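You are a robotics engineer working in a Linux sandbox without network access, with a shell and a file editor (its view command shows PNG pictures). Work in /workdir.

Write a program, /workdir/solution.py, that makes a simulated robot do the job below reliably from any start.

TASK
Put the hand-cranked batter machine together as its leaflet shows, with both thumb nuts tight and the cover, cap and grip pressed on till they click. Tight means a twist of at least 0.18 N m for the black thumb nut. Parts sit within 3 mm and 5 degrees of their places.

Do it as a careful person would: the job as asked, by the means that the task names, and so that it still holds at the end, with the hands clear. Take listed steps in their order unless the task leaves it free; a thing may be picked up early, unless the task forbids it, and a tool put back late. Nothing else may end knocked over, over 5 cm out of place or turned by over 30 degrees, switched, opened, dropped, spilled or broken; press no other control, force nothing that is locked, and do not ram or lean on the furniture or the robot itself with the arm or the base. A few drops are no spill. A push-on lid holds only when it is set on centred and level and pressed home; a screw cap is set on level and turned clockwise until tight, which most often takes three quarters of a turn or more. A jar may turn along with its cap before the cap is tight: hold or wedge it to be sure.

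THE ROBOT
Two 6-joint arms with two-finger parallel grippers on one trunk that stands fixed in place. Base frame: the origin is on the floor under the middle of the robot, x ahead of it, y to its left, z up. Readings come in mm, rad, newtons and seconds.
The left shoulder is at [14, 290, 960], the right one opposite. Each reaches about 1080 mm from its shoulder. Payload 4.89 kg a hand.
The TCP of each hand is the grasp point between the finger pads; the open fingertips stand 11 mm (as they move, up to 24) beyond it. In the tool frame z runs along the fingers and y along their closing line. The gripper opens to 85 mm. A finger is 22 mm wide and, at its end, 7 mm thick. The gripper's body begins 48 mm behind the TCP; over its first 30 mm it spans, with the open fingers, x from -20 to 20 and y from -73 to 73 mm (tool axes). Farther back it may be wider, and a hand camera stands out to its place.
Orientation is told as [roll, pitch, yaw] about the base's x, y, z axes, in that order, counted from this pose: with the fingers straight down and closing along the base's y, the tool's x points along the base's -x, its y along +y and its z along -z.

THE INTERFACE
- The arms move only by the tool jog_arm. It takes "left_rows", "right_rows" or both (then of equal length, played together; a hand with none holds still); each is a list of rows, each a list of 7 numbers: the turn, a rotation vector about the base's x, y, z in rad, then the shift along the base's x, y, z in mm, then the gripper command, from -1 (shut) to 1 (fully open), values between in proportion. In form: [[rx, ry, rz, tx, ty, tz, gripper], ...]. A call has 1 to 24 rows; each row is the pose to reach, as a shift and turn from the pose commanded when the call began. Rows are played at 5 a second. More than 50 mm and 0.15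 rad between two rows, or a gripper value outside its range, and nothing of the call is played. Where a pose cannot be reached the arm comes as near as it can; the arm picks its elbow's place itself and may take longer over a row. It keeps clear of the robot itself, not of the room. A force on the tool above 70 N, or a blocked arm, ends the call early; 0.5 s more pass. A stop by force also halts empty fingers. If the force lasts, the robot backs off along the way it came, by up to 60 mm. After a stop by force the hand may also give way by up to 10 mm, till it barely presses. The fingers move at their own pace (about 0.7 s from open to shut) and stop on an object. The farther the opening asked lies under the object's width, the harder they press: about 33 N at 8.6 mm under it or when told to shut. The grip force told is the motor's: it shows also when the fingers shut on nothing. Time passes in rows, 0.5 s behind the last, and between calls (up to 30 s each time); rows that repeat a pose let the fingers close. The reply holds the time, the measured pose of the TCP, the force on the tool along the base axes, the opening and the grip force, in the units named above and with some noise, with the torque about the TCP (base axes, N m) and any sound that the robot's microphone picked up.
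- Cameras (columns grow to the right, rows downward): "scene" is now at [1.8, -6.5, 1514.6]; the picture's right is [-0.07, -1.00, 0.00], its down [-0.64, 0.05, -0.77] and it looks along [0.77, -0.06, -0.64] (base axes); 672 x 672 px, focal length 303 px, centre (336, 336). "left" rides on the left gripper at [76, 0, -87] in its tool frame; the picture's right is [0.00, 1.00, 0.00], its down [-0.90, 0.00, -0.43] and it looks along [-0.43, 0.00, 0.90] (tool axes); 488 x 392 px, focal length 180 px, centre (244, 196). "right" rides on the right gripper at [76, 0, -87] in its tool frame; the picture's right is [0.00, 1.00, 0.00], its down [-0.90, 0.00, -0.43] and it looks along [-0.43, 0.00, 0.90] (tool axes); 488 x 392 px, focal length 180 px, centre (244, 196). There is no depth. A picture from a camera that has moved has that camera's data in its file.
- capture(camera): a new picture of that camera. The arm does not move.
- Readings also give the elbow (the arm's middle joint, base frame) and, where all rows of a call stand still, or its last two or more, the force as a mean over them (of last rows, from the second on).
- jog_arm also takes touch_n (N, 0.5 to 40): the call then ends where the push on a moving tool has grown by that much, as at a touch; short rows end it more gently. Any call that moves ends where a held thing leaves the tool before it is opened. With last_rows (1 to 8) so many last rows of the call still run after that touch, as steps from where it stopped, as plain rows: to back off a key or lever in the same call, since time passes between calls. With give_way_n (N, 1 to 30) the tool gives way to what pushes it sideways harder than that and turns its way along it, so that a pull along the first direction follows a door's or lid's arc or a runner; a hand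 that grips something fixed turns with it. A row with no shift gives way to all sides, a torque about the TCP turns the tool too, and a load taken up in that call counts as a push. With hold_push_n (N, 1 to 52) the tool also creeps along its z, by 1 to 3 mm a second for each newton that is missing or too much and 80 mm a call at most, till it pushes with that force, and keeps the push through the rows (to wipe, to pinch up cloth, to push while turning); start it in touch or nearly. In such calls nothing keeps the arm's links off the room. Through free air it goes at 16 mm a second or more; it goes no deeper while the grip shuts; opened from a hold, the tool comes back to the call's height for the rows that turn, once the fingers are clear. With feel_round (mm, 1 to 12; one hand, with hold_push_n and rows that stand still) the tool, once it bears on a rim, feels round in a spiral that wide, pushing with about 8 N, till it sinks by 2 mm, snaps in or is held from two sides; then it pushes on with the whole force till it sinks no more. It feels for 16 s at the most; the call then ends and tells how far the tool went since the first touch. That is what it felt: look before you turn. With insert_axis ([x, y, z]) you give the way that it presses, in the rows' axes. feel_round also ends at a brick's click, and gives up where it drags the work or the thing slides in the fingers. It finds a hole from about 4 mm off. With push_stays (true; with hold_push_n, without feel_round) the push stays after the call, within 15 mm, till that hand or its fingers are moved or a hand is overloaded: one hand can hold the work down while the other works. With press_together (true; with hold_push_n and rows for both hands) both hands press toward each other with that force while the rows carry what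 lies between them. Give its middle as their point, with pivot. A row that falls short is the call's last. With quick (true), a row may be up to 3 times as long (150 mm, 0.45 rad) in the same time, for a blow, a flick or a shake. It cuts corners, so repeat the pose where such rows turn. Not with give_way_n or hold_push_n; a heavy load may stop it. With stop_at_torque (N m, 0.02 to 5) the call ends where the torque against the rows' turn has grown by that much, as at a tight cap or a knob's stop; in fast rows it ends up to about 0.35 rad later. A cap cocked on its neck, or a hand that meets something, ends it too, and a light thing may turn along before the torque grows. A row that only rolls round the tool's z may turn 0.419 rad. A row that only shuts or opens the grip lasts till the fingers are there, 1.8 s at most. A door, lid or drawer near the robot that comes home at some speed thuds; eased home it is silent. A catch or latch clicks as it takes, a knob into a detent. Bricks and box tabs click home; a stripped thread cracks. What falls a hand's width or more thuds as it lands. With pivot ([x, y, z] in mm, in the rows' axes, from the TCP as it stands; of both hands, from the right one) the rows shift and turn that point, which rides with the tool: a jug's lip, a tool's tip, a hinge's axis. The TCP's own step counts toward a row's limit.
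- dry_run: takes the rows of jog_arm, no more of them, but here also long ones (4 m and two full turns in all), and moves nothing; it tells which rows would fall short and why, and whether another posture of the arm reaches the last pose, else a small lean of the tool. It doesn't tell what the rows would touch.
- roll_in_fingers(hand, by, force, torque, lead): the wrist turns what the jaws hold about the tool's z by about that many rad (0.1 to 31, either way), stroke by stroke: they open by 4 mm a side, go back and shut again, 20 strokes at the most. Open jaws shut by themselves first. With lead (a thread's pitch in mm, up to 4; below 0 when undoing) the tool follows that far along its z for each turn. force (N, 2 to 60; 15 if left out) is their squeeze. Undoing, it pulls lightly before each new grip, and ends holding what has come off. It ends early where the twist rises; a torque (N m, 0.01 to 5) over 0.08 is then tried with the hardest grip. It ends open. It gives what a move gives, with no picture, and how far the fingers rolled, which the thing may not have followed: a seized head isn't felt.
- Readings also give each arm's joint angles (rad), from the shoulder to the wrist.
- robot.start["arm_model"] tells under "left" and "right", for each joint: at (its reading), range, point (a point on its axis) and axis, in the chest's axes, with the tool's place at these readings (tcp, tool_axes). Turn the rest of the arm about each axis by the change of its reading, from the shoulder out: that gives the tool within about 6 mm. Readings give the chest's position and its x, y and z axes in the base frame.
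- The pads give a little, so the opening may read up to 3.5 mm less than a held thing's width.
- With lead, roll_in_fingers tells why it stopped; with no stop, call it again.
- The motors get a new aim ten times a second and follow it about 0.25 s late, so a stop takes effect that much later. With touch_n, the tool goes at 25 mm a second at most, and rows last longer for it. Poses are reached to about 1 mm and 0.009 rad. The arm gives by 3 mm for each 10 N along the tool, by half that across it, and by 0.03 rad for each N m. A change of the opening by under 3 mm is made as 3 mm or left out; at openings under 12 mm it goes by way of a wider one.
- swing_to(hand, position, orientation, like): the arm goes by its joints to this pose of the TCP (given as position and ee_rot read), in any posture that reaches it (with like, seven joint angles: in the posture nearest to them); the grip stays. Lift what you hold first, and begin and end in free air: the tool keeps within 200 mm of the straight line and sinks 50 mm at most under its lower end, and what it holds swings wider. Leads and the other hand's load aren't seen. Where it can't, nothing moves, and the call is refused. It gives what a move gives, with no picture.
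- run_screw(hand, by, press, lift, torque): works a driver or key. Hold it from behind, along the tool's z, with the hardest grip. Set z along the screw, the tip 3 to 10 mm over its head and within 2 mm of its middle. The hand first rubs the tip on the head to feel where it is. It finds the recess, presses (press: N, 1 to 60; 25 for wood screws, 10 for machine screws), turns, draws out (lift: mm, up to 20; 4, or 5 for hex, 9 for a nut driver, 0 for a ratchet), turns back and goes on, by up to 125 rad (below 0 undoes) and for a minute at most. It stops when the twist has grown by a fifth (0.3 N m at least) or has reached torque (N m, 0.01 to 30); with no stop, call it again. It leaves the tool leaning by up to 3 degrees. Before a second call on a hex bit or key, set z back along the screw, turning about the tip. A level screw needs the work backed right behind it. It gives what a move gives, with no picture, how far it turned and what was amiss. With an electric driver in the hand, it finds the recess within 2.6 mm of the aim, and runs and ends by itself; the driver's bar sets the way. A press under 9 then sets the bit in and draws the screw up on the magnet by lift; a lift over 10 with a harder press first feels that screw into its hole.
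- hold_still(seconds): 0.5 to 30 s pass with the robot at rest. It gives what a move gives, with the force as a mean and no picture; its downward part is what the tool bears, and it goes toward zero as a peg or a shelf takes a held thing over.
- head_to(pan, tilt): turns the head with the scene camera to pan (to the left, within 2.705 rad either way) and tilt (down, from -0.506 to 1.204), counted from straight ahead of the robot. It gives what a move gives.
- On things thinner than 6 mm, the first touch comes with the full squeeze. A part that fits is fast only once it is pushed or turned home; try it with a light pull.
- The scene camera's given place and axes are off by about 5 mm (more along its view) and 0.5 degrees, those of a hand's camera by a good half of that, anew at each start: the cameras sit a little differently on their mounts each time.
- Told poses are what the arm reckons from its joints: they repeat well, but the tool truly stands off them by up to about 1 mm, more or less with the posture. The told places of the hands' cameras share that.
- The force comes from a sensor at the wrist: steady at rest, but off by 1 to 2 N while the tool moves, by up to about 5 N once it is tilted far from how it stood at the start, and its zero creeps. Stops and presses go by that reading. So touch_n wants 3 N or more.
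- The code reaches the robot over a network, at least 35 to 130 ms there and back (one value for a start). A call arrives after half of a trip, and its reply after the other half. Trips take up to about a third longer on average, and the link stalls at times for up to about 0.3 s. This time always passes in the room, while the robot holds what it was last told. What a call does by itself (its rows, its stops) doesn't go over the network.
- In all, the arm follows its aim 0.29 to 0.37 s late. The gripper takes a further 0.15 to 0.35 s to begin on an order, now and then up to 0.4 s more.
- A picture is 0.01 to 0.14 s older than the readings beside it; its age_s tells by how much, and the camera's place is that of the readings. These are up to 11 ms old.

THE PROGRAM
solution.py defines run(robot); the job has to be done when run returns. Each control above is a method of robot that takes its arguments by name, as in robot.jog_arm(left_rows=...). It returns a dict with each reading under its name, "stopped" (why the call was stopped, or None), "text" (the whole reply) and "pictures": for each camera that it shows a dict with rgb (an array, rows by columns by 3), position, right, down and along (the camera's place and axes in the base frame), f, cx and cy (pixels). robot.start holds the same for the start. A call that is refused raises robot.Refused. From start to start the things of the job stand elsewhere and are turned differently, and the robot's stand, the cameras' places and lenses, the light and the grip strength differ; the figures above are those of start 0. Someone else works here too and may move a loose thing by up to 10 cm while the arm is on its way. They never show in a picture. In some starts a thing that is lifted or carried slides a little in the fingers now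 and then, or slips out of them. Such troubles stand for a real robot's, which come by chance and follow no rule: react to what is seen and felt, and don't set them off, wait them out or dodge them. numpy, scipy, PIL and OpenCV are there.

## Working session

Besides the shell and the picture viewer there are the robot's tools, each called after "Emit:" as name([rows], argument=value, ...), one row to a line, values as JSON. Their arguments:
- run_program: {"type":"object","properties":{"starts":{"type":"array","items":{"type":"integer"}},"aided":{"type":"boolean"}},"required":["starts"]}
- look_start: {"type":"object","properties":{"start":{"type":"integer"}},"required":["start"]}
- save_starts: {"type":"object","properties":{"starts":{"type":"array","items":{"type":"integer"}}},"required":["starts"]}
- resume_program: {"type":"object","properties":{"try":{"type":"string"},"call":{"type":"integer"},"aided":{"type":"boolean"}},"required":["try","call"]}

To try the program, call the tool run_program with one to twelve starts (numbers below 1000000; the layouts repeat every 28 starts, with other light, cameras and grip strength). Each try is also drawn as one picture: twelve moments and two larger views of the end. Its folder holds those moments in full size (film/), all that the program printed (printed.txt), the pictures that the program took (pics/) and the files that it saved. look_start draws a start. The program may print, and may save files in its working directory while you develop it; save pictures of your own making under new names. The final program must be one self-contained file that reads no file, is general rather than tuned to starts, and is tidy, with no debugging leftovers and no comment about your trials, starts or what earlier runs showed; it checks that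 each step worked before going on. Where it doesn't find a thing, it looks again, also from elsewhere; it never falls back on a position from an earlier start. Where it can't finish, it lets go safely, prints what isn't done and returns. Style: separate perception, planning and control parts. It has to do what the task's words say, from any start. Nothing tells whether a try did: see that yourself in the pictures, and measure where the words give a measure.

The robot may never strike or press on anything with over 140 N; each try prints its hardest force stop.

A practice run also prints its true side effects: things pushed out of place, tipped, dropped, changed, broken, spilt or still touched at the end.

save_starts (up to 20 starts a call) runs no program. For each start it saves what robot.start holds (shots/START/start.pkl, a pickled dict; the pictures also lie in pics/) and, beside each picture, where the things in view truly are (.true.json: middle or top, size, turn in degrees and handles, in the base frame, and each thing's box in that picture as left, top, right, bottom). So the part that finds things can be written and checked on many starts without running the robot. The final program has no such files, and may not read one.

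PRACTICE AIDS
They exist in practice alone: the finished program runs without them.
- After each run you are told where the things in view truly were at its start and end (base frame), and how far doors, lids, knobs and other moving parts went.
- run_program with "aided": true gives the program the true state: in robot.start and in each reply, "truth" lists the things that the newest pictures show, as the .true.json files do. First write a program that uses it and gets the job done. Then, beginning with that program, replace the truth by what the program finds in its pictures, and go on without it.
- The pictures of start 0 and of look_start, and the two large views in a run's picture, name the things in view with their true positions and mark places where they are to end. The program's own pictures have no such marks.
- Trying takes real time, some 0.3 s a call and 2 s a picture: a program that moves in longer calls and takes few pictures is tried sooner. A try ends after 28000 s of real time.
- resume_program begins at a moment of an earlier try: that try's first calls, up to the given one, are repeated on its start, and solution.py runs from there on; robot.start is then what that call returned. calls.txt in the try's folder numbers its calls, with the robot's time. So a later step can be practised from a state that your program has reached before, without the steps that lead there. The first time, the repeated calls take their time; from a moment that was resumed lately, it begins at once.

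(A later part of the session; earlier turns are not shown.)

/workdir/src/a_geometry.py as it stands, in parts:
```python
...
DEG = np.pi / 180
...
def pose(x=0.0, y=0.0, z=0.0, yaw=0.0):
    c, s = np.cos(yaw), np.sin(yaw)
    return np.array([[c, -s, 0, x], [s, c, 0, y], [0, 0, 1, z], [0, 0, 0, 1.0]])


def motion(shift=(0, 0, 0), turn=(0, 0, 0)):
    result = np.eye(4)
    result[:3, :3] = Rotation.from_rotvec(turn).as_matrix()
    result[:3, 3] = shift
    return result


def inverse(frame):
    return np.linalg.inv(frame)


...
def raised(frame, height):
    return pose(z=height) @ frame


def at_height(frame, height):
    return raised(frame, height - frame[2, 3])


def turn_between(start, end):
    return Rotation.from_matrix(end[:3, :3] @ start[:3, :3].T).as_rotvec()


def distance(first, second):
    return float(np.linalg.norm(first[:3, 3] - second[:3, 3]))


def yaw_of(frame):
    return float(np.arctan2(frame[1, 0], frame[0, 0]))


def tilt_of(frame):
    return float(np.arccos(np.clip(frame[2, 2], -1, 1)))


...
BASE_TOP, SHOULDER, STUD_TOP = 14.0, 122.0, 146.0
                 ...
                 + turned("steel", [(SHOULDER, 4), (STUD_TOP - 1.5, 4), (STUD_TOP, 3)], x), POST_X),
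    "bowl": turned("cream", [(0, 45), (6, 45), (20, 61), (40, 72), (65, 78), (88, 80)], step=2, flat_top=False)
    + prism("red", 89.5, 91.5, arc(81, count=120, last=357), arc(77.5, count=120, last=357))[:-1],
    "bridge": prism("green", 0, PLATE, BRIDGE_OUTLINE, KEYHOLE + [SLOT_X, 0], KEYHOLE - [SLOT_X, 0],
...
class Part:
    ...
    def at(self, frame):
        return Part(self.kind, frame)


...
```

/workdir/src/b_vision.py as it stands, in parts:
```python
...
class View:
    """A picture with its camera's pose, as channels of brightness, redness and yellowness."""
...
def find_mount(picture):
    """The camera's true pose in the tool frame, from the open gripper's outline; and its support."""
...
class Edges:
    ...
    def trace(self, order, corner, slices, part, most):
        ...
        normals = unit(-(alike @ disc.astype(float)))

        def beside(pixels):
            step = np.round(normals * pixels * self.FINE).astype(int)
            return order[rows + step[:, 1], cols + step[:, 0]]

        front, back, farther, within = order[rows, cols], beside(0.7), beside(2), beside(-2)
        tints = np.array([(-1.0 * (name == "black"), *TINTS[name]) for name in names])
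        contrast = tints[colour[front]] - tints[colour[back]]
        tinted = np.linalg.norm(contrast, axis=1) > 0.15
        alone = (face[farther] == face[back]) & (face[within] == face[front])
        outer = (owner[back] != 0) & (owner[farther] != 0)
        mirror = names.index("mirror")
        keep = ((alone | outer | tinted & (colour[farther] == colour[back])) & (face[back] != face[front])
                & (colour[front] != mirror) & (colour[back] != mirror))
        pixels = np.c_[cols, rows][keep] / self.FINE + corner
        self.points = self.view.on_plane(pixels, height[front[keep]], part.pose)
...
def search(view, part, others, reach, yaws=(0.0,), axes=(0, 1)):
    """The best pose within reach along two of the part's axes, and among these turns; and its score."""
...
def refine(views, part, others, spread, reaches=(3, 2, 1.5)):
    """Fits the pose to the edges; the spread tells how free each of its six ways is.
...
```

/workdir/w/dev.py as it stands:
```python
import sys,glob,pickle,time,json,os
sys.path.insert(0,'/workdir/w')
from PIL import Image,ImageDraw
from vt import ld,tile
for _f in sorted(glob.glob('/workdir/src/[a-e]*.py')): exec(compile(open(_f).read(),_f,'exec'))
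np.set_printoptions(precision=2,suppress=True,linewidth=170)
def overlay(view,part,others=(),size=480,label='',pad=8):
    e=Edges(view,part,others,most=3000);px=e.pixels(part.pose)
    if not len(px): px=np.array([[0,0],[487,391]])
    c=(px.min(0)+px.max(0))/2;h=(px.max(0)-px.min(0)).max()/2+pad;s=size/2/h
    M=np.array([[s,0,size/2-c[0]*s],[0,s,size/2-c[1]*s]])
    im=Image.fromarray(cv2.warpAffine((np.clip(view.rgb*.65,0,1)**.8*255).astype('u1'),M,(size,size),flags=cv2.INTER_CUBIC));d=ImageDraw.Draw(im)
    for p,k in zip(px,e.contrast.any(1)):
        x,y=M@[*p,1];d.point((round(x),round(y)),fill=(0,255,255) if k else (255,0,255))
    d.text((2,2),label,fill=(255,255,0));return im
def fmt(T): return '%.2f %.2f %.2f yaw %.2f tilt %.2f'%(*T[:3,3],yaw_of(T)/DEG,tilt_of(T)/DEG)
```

View /workdir/w/a.png

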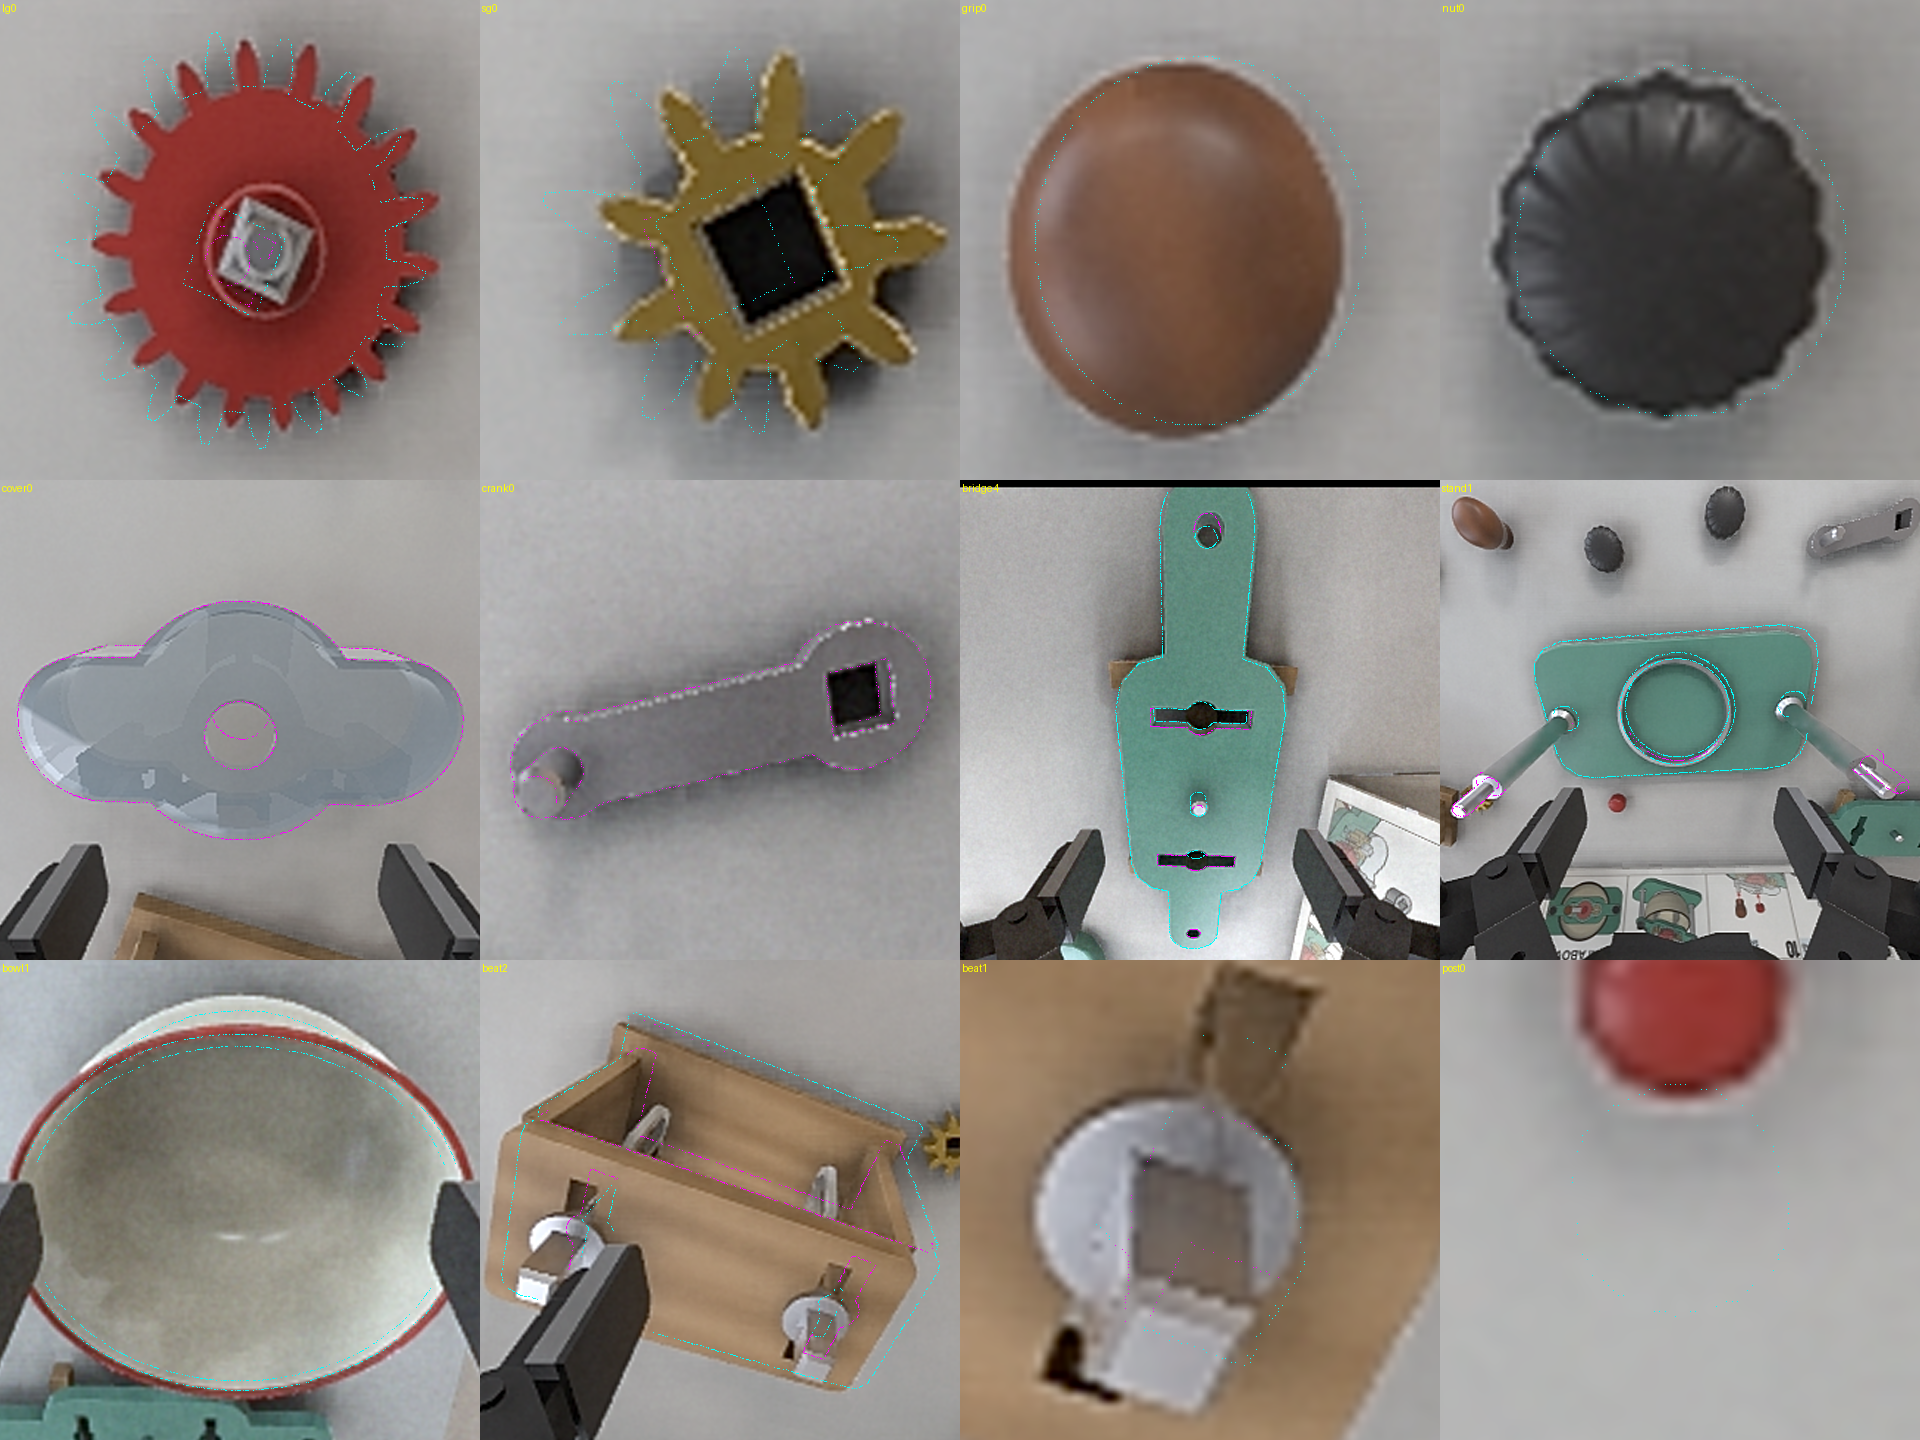

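```bash
cd /workdir; sed -i 's/contrast = tints\[colour\[front\]\] - tints\[colour\[back\]\]/contrast = tints[colour[back]] - tints[colour[front]]/' src/b_vision.py; python3 w/t5.py | sed 's/ t 0..$//'
```

```text
[ 1.07 -1.44  2.81] 0.8125 [-1.85 -0.3   2.91] 0.8333333333333334 0.20095038414001465
large gear lg0 644.69 -322.01 740.00 yaw -113.44 sc 0.94 sup 0.92 | 644.68 -322.02 740.45 yaw -113.38 0.92
large gear lg1 644.60 -321.78 740.00 yaw -113.39 sc 0.86 sup 0.66 | 644.55 -321.84 740.00 yaw -113.37 0.65
large gear lg2 644.48 -321.84 740.00 yaw -113.34 sc 0.78 sup 0.66 | 645.29 -321.86 738.51 yaw -113.29 0.68
large gear grip2 644.77 -322.05 740.00 yaw -113.31 sc 0.74 sup 0.73 | 644.62 -321.61 740.35 yaw -113.36 0.74
small gear sg0 678.37 -234.88 740.00 yaw -64.30 sc 0.88 sup 0.77 | 678.30 -234.84 743.36 yaw -64.25 0.85
small gear sg1 678.19 -234.82 740.00 yaw -64.43 sc 0.73 sup 0.88 | 678.83 -234.83 738.34 yaw -64.47 0.86
small gear lg0 678.16 -235.80 740.00 yaw -64.44 sc 0.78 sup 0.83 | 678.63 -234.42 737.75 yaw -64.49 0.85
small gear grip0 678.49 -234.37 740.00 yaw -64.26 sc 0.92 sup 0.91 | 678.69 -235.19 738.63 yaw -64.30 0.91
small gear nut1 677.94 -233.89 740.00 yaw -64.21 sc 0.94 sup 0.93 | 678.93 -235.73 738.52 yaw -64.29 0.96
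grip grip0 658.39 -161.15 740.00 yaw -0.00 sc 0.80 sup 1.00 | 658.38 -161.15 740.69 yaw 0.00 1.00
grip grip2 658.19 -161.10 740.00 yaw -0.00 sc 0.76 sup 0.99 | 657.54 -161.11 741.01 yaw -0.00 0.99
grip sg1 658.39 -161.05 740.00 yaw -0.00 sc 0.64 sup 0.87 | 658.02 -162.26 741.49 yaw -0.00 0.89
grip nut0 658.58 -161.26 740.00 yaw -0.00 sc 0.58 sup 0.93 | 658.32 -159.54 742.23 yaw -0.00 0.94
nut nut0 669.83 -81.99 740.00 yaw 0.00 sc 0.94 sup 0.85 | 670.39 -82.07 737.35 yaw 0.00 0.90
nut nut1 669.22 -82.04 740.00 yaw 0.00 sc 0.94 sup 0.92 | 671.26 -82.06 736.50 yaw 0.00 0.92
nut grip0 669.91 -82.85 740.00 yaw -0.00 sc 0.89 sup 0.83 | 670.17 -80.38 736.19 yaw -0.00 0.86
nut stand1 669.97 -82.52 740.00 yaw 0.00 sc 0.93 sup 0.93 | 668.53 -84.24 733.27 yaw -0.00 0.98
cover cover0 757.81 -367.07 740.00 yaw -90.45 sc 0.47 sup 0.69 | 758.30 -366.99 738.16 yaw -90.48 0.86
cover cover3 758.03 -367.25 740.00 yaw -90.51 sc 0.42 sup 0.54 | 758.03 -366.71 737.95 yaw -90.48 0.85
cover beat2 758.38 -366.71 740.00 yaw -90.56 sc 0.66 sup 0.84 | 757.74 -367.38 737.33 yaw -90.53 0.92
cover beat4 758.85 -367.12 740.00 yaw -90.69 sc 0.49 sup 0.79 | 756.09 -367.15 736.58 yaw -90.55 0.82
cover beat5 758.97 -367.18 740.00 yaw -90.56 sc 0.53 sup 0.82 | 756.43 -367.54 736.77 yaw -90.47 0.80
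crank crank0 653.01 132.08 740.00 yaw -77.23 sc 0.53 sup 0.74 | 653.20 132.01 738.60 yaw -77.34 0.80
crank crank1 652.90 132.52 740.00 yaw -77.38 sc 0.47 sup 0.71 | 653.42 132.41 738.64 yaw -77.37 0.73
crank crank2 652.18 131.85 740.00 yaw -77.25 sc 0.52 sup 0.70 | 652.63 131.85 739.36 yaw -77.17 0.73
crank bowl0 653.14 132.37 740.00 yaw -77.50 sc 0.63 sup 0.80 | 652.92 131.92 739.19 yaw -77.36 0.78
crank bowl1 652.34 132.22 740.00 yaw -77.38 sc 0.85 sup 0.81 | 652.58 131.69 739.18 yaw -77.34 0.81
bridge bridge4 933.37 213.52 752.00 yaw -92.01 sc 0.75 sup 0.74 | 933.38 213.25 751.01 yaw -92.05 0.85
bridge bridge0 933.02 213.65 752.00 yaw -91.90 sc 0.71 sup 0.76 | 933.51 213.51 751.02 yaw -91.90 0.83
bridge bridge1 932.51 213.53 752.00 yaw -91.94 sc 0.66 sup 0.81 | 933.50 213.50 750.68 yaw -91.98 0.87
bridge bridge2 933.46 213.91 752.00 yaw -92.02 sc 0.77 sup 0.80 | 933.46 213.66 751.13 yaw -92.04 0.86
bridge bridge3 933.39 213.06 752.00 yaw -91.99 sc 0.69 sup 0.70 | 933.41 213.31 750.77 yaw -92.04 0.84
stand stand1 796.05 -32.45 740.00 yaw -86.91 sc 0.71 sup 0.79 | 796.21 -32.40 739.06 yaw -86.92 0.81
stand stand0 795.87 -32.59 740.00 yaw -86.95 sc 0.73 sup 0.80 | 795.82 -32.36 740.32 yaw -86.98 0.80
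stand post0 795.94 -31.68 740.00 yaw -86.93 sc 0.72 sup 0.75 | 795.87 -31.75 738.77 yaw -86.90 0.78
stand post1 795.66 -31.78 740.00 yaw -87.00 sc 0.72 sup 0.71 | 795.75 -31.64 738.97 yaw -86.90 0.77
bowl bowl1 705.99 271.26 740.00 yaw 0.00 sc 0.54 sup 0.47 | 704.84 270.71 743.77 yaw -0.00 0.94
bowl bowl0 709.16 273.38 740.00 yaw 0.00 sc 0.39 sup 0.37 | 707.95 271.06 744.15 yaw -0.00 1.00
holder beat2 901.72 -359.80 740.00 yaw -111.87 sc 0.71 sup 0.75 | 901.67 -359.75 739.99 yaw -111.77 0.72
holder beat0 901.87 -359.65 740.00 yaw -111.80 sc 0.77 sup 0.77 | 901.86 -359.53 740.21 yaw -111.80 0.75
holder beat4 902.44 -360.53 740.00 yaw -111.82 sc 0.72 sup 0.75 | 902.34 -360.55 739.38 yaw -111.87 0.74
holder beat5 902.97 -359.26 740.00 yaw -111.94 sc 0.78 sup 0.81 | 902.87 -359.23 739.53 yaw -111.91 0.80
beater beat1 917.08 -322.33 844.00 yaw -111.30 sc 0.71 sup 0.67 | 916.45 -322.41 844.54 yaw -111.20 0.78
beater beat0 917.47 -322.31 844.00 yaw -112.55 sc 0.75 sup 0.88 | 918.12 -322.36 842.08 yaw -112.89 0.90
beater beat2 916.45 -322.11 844.00 yaw -109.21 sc 0.67 sup 0.73 | 916.30 -322.12 844.07 yaw -109.99 0.84
beater beat3 917.59 -322.12 844.00 yaw -111.20 sc 0.70 sup 0.81 | 917.58 -322.16 843.67 yaw -111.64 0.81
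beater beat5 917.70 -322.36 844.00 yaw -112.02 sc 0.66 sup 0.83 | 917.66 -322.33 843.94 yaw -111.25 0.85
cap post0 904.94 -97.85 740.00 yaw 0.00 sc 0.97 sup 0.72 | 907.78 -97.34 732.41 yaw 0.00 1.00
cap post1 904.43 -98.57 740.00 yaw -0.00 sc 0.96 sup 0.79 | 907.94 -97.35 734.61 yaw -0.00 1.00
cap stand0 904.73 -98.55 740.00 yaw 0.00 sc 0.95 sup 0.81 | 907.92 -100.87 733.66 yaw 0.00 0.98
cap beat0 903.94 -99.08 740.00 yaw 0.00 sc 0.93 sup 0.83 | 904.97 -91.65 732.69 yaw -0.00 0.96
```

View /workdir/w/a.png

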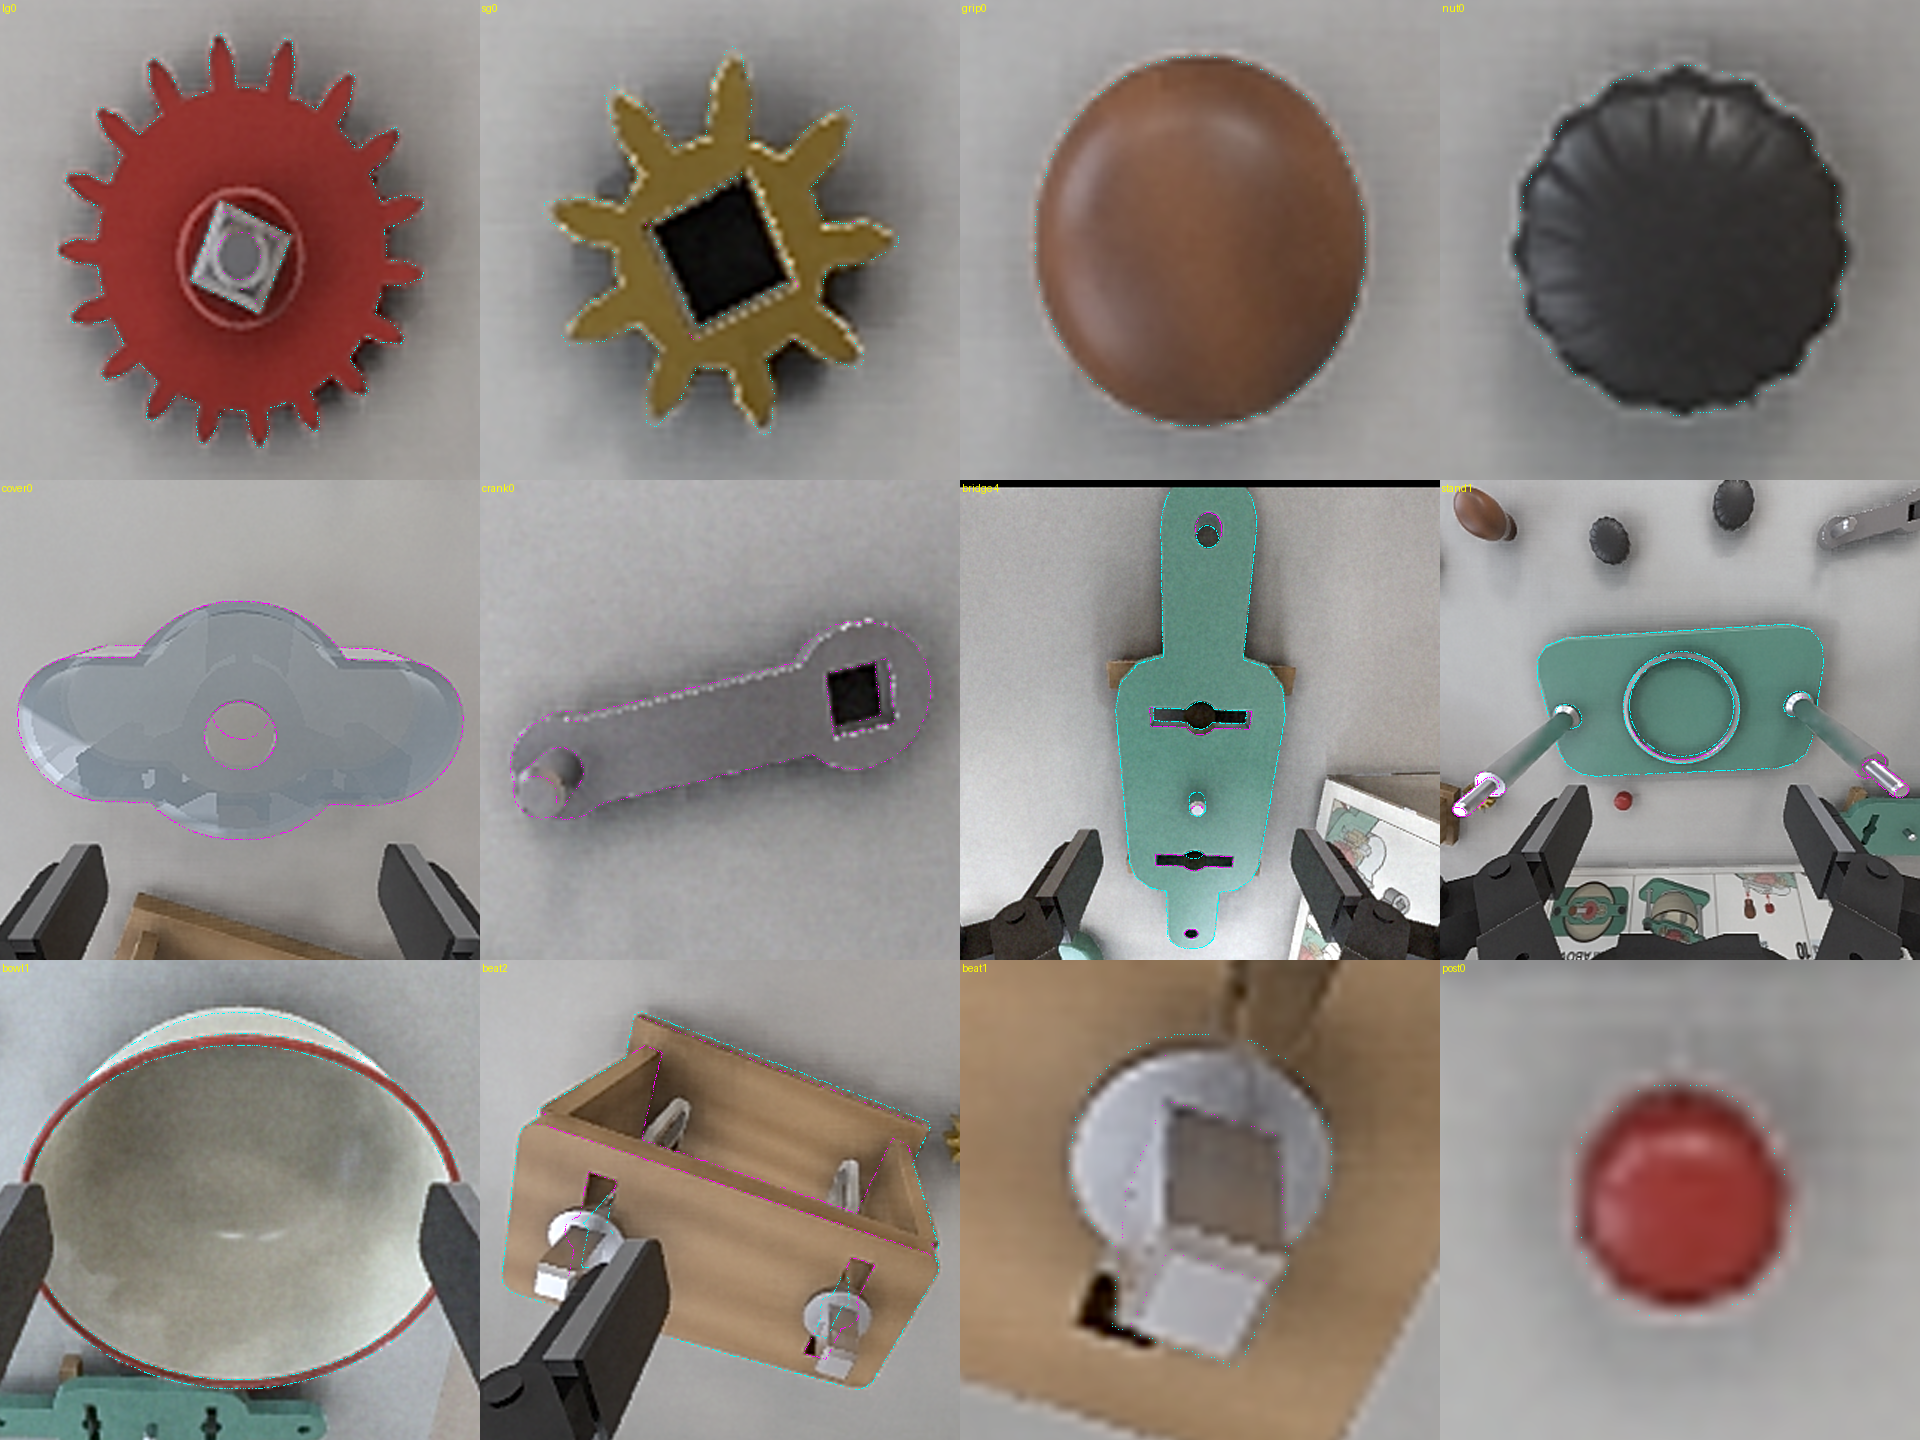

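```bash
cd /workdir; sed -i 's/arc(81, count=120, last=357), arc(77.5, count=120, last=357)/arc(83, count=120, last=357), arc(79.5, count=120, last=357)/; s/(20, 61), (40, 72), (65, 78), (88, 80)/(20, 65), (40, 75), (65, 80), (88, 81)/' src/a_geometry.py
cat > w/logwrap.py <<'EOF'

# ---- development wrapper
import pickle as _pk, builtins as _b, traceback as _tb, time as _time
class _Log:
    def __init__(s, robot):
        s._r = robot; s.start = robot.start; s.Refused = robot.Refused; s.log = [('start', {}, robot.start)]; s.last = robot.start
        s.f = open('calls_log.txt', 'w')
    def __getattr__(s, name):
        def call(**kw):
            try: r = getattr(s._r, name)(**kw)
            except s.Refused as e:
                print('REFUSED', name, e); raise
            s.log.append((name, kw, r))
            if 'left_position' in r:
                s.last = r
                h = kw.get('hand') or ('left' if 'left_rows' in kw else 'right')
                rows = kw.get(h + '_rows', [[0] * 7])
                ex = {k: v for k, v in r.items() if v and not k.startswith(('left_', 'right_', 'left joints', 'right joints', 'chest', 'head', 'text', 'truth', 'time_s', 'pictures'))}
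                line = '#%d %.1fs %s %s n%d %s %s | p %s r %s F %s T %s w %.1f gf %.0f %s' % (len(s.log) - 1, r['time_s'], name[:4], h[0], len(rows), [round(x, 2) for x in rows[-1]], {k: v for k, v in kw.items() if 'rows' not in k and k != 'hand'} or '', r[h + '_position'], r[h + '_ee_rot'], r[h + '_force'], r[h + '_wrist_torque'], r[h + '_width'], r[h + '_finger_force'], ex or '')
            else: line = '#%d %s %s' % (len(s.log) - 1, name, str(kw)[:60])
            s.f.write(line + '\n'); s.f.flush()
            return r
        return call
_run = run
_L = None
_FITS = []
def print(*a):
    _b.print(*a)
    if _L: _L.f.write('>> ' + ' '.join(map(str, a)) + '\n')
def note(*a):
    _L.f.write('   ' + ' '.join(map(str, a)) + '\n')
def fmt(T): return '%.2f %.2f %.2f yaw %.2f tilt %.2f' % (*T[:3, 3], yaw_of(T) / DEG, tilt_of(T) / DEG)
def run(robot):
    global _L
    _L = _Log(robot); t = _time.time()
    try: _run(_L)
    except Exception: print(_tb.format_exc())
    finally:
        print('real time %.0f cpu %.0f' % (_time.time() - t, _time.process_time()))
        for n, k, r in _L.log:
            for p in r.get('pictures', {}).values(): p['rgb'] = cv2.imencode('.png', np.asarray(p['rgb']))[1]
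        _pk.dump((_L.log, _FITS), open('log.pkl', 'wb')); _L.f.close()
EOF
cat > w/exlib.py <<'EOF'
DOWN=np.diag([-1.,1,-1,1])
def tool(x,y,z,yaw=0.,lean=0.): return pose(x,y,z,yaw)@motion(turn=(0,-lean,0))@DOWN
class Arm:
    def __init__(s,robot,side):
        s.r=robot;s.side=side;s.read(robot.start);s.asked=s.width if s.last[side+'_finger_force']<5 else 0;s.mount=None
    def read(s,r):
        s.last=r;s.pose=np.eye(4);s.pose[:3,3]=r[s.side+'_position'];s.pose[:3,:3]=Rotation.from_euler('xyz',r[s.side+'_ee_rot']).as_matrix();s.pose=s.pose@DOWN
        s.width=r[s.side+'_width'];s.force=np.array(r[s.side+'_force']);return r
    def play(s,poses,base,**kw):
        rows=[[*map(float,turn_between(base,p)),*map(float,p[:3,3]-base[:3,3]),float(s.asked/42.5-1)] for p in poses]
        return s.read(s.r.jog_arm(**{s.side+'_rows':rows},**kw))
    def go(s,*targets,w=None,step=40,hold=0,astep=.14,**kw):
        if w is not None:s.asked=w
        path=[];a=s.pose
        for b in targets:
            rv=turn_between(a,b);n=int(max(1,np.ceil(distance(a,b)/step),np.ceil(np.linalg.norm(rv)/astep)))
            for k in range(1,n+1):
                p=motion(turn=rv*k/n)@a;p[:3,3]=a[:3,3]+(b-a)[:3,3]*k/n;path.append(p)
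            a=b
        path+=[a]*hold;base=s.pose
        for i in range(0,len(path),24):
            r=s.play(path[i:i+24],base,**kw);base=path[i:i+24][-1]
            if r['stopped']:break
        return r
    def settle(s,t,n=3):
        for k in range(n):
            e=t[:3,3]-s.pose[:3,3];a=turn_between(s.pose,t);note('err',e.round(2),(a/DEG).round(2))
            if np.linalg.norm(e)<.25 and np.linalg.norm(a)<.003:break
            s.go(t,hold=1)
    def grip(s,w): return s.go(w=w,hold=1)
    def calib(s):
        s.mount,sup=find_mount(s.r.capture(camera=s.side)['pictures'][s.side]);note('mount',sup,s.mount.round(4).tolist())
    def look(s):
        r=s.r.capture(camera=s.side);s.truth=r.get('truth',[])
        v=View(r['pictures'][s.side],s.mount,s.width);d=inverse(s.pose)@v.tool;note('cam-tool',d[:3,3].round(2),(turn_between(np.eye(4),d)/DEG).round(2));return v
    def tell(s,*names):
        for t in s.truth:
            if any(n in t['name'] for n in names): note('TRUTH',t['name'],t['centre'],t['yaw'],t['tilt'],t['foot_top_z'],{k:v for k,v in t.items() if k not in('name','centre','yaw','tilt','foot_top_z','size')} or '')
def fit(v,kind,T,others=(),reach=4,spread=(5,5,0,0,0,.1)):
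    p=Part(kind,T);T,sc=search(v,p,others,reach);T,sup=refine([v],p.at(T),others,spread);note('fit',kind,fmt(T),'%.2f %.2f'%(sc,sup));return T
def tr(things,name,k=0):
    t=[t for t in things if name in t['name']][k];return pose(*t['centre'][:2],t['foot_top_z'][0],t['yaw']*DEG)
EOF
cat > w/ex.sh <<'EOF'
#!/bin/bash
cd /workdir; cat src/a_geometry.py src/b_vision.py w/exlib.py $1 w/logwrap.py > solution.py
EOF
chmod +x w/ex.sh
cat > w/e1.py <<'EOF'
def run(robot):
    L=Arm(robot,'left');R=Arm(robot,'right');T=robot.start['truth']
    bowl=tr(T,'bowl');stand=tr(T,'stand');bridge=tr(T,'bridge')
    L.go(tool(*stand[:2,3],930),hold=1);L.calib();v=L.look();stand=fit(v,'stand',stand)
    yaw=yaw_of(stand);bowl=pose(*bowl[:3,3],yaw)
    G=tool(0,-79,92+24-22)
    L.go(at_height(bowl@G,930),raised(bowl@G,40),w=40,hold=1);v=L.look();bowl=fit(v,'bowl',bowl,spread=(5,5,0,0,0,0))
    L.go(bowl@G,hold=1);L.settle(bowl@G);L.grip(0);L.go(hold=2);v=L.look();L.tell('bowl');fit(v,'bowl',bowl,spread=(5,5,5,.1,.1,0))
    L.go(raised(bowl@G,170),step=25,hold=3);v=L.look();L.tell('bowl');B=fit(v,'bowl',raised(bowl,170),spread=(5,5,5,.1,.1,0));B=fit(v,'bowl',B,spread=(5,5,5,.1,.1,0))
    G=inverse(B)@v.tool;goal=raised(stand,14)
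    L.go(raised(goal@G,156),step=30,hold=1);v=L.look();L.tell('bowl');B=fit(v,'bowl',raised(goal,156),spread=(5,5,5,.1,.1,0))
    G=inverse(B)@v.tool
    L.go(raised(goal@G,15),step=25,hold=1);L.settle(raised(goal@G,15));v=L.look();L.tell('bowl');B=fit(v,'bowl',raised(goal,15),spread=(5,5,5,.1,.1,0));fit(v,'stand',stand,[Part('bowl',B)])
    L.go(raised(goal@G,-6),step=2,touch_n=4);v=L.look();L.tell('bowl');fit(v,'bowl',goal,spread=(5,5,5,.1,.1,0))
    L.grip(30);L.go(at_height(L.pose,930),hold=1);v=L.look();L.tell('bowl','stand');B=fit(v,'bowl',goal,spread=(5,5,5,.1,.1,0));stand=fit(v,'stand',stand,[Part('bowl',B)])
    G=tool(0,0,15-5)
    L.go(at_height(bridge@G,910),raised(bridge@G,40),w=85,hold=1);v=L.look();bridge=fit(v,'bridge',bridge);L.tell('bridge')
    L.go(bridge@G,hold=1);L.settle(bridge@G);L.grip(0);L.go(hold=2);v=L.look();fit(v,'bridge',bridge,spread=(5,5,5,.1,.1,.1))
    L.go(raised(bridge@G,150),step=25,hold=3);v=L.look();L.tell('bridge');C=fit(v,'bridge',v.tool@inverse(G),spread=(5,5,5,.1,.1,.1));note(fmt(inverse(C)@v.tool@DOWN))
    goal=raised(stand,SHOULDER)
    L.go(raised(goal@G,40),step=30,hold=1);L.settle(raised(goal@G,32));v=L.look();L.tell('bridge');C=fit(v,'bridge',v.tool@inverse(G),[Part('bowl',B),Part('stand',stand)],spread=(5,5,5,.1,.1,.1));G=inverse(C)@v.tool;note(fmt(G@DOWN))
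    fit(v,'stand',stand,[Part('bowl',B),Part('bridge',C)])
    L.settle(raised(goal@G,28))
    L.go(raised(goal@G,-4),step=2,touch_n=6);L.go(hold=3);v=L.look();L.tell('bridge','stand');C=fit(v,'bridge',v.tool@inverse(G),[Part('bowl',B),Part('stand',stand)],spread=(5,5,5,.1,.1,.1))
    L.grip(85);L.go(raised(L.pose,40),hold=1);v=L.look();L.tell('bridge','stand');fit(v,'bridge',C,[Part('bowl',B),Part('stand',stand)],spread=(5,5,5,.1,.1,.1))
EOF
w/ex.sh w/e1.py
```

```text
(no output)
```

Emit:
run_program(starts=[0], aided=true)

```text
start 0: the program ran to its end; ended at 64 s after 51 calls; force stops 0; side effects: none; picture: runs/006_start0/film.png
truly, at the start (base frame, mm): batter machine stand middle [790.0, -27.0, 813.0], turned -84.0 degrees; enamel batter bowl middle [708.0, 271.0, 786.0], turned -113.0 degrees; gear bridge middle [933.0, 213.0, 762.0], turned -92.0 degrees; paddle beater middle [917.0, -322.0, 809.0], turned -112.0 degrees; small gear middle [679.0, -235.0, 746.0], turned -64.0 degrees; paddle beater middle [887.0, -397.0, 809.0], turned -112.0 degrees; small gear middle [853.0, -212.0, 746.0], turned -83.0 degrees; large gear middle [645.0, -322.0, 764.0], turned -113.0 degrees; crank arm middle [658.0, 107.0, 755.0], turned -77.0 degrees; black thumb nut middle [649.0, 5.0, 748.0], turned -107.0 degrees; black thumb nut middle [670.0, -82.0, 748.0], turned -91.0 degrees; gear cover middle [758.0, -367.0, 754.0], turned -90.0 degrees; wooden crank grip middle [658.0, -161.0, 758.0], turned -108.0 degrees
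truly, at the end (base frame, mm): batter machine stand middle [790.0, -27.0, 813.0], turned -84.0 degrees; enamel batter bowl middle [791.0, -27.0, 802.0], turned -117.0 degrees; gear bridge middle [791.0, -27.0, 874.0], turned -84.0 degrees; paddle beater middle [917.0, -322.0, 809.0], turned -112.0 degrees; small gear middle [679.0, -235.0, 746.0], turned -64.0 degrees; paddle beater middle [887.0, -397.0, 809.0], turned -112.0 degrees; small gear middle [853.0, -212.0, 746.0], turned -83.0 degrees; large gear middle [645.0, -322.0, 764.0], turned -113.0 degrees; crank arm middle [658.0, 107.0, 755.0], turned -77.0 degrees; black thumb nut middle [649.0, 5.0, 748.0], turned -107.0 degrees; black thumb nut middle [670.0, -82.0, 748.0], turned -91.0 degrees; gear cover middle [758.0, -367.0, 754.0], turned -90.0 degrees; wooden crank grip middle [658.0, -161.0, 758.0], turned -108.0 degrees; batter machine leaflet middle [1106.0, 9.0, 873.0], turned -89.0 degrees; drying rest middle [933.0, 213.0, 746.0], turned -92.0 degrees; beater holder middle [902.0, -360.0, 792.0], turned -112.0 degrees
real time 70 cpu 2
```

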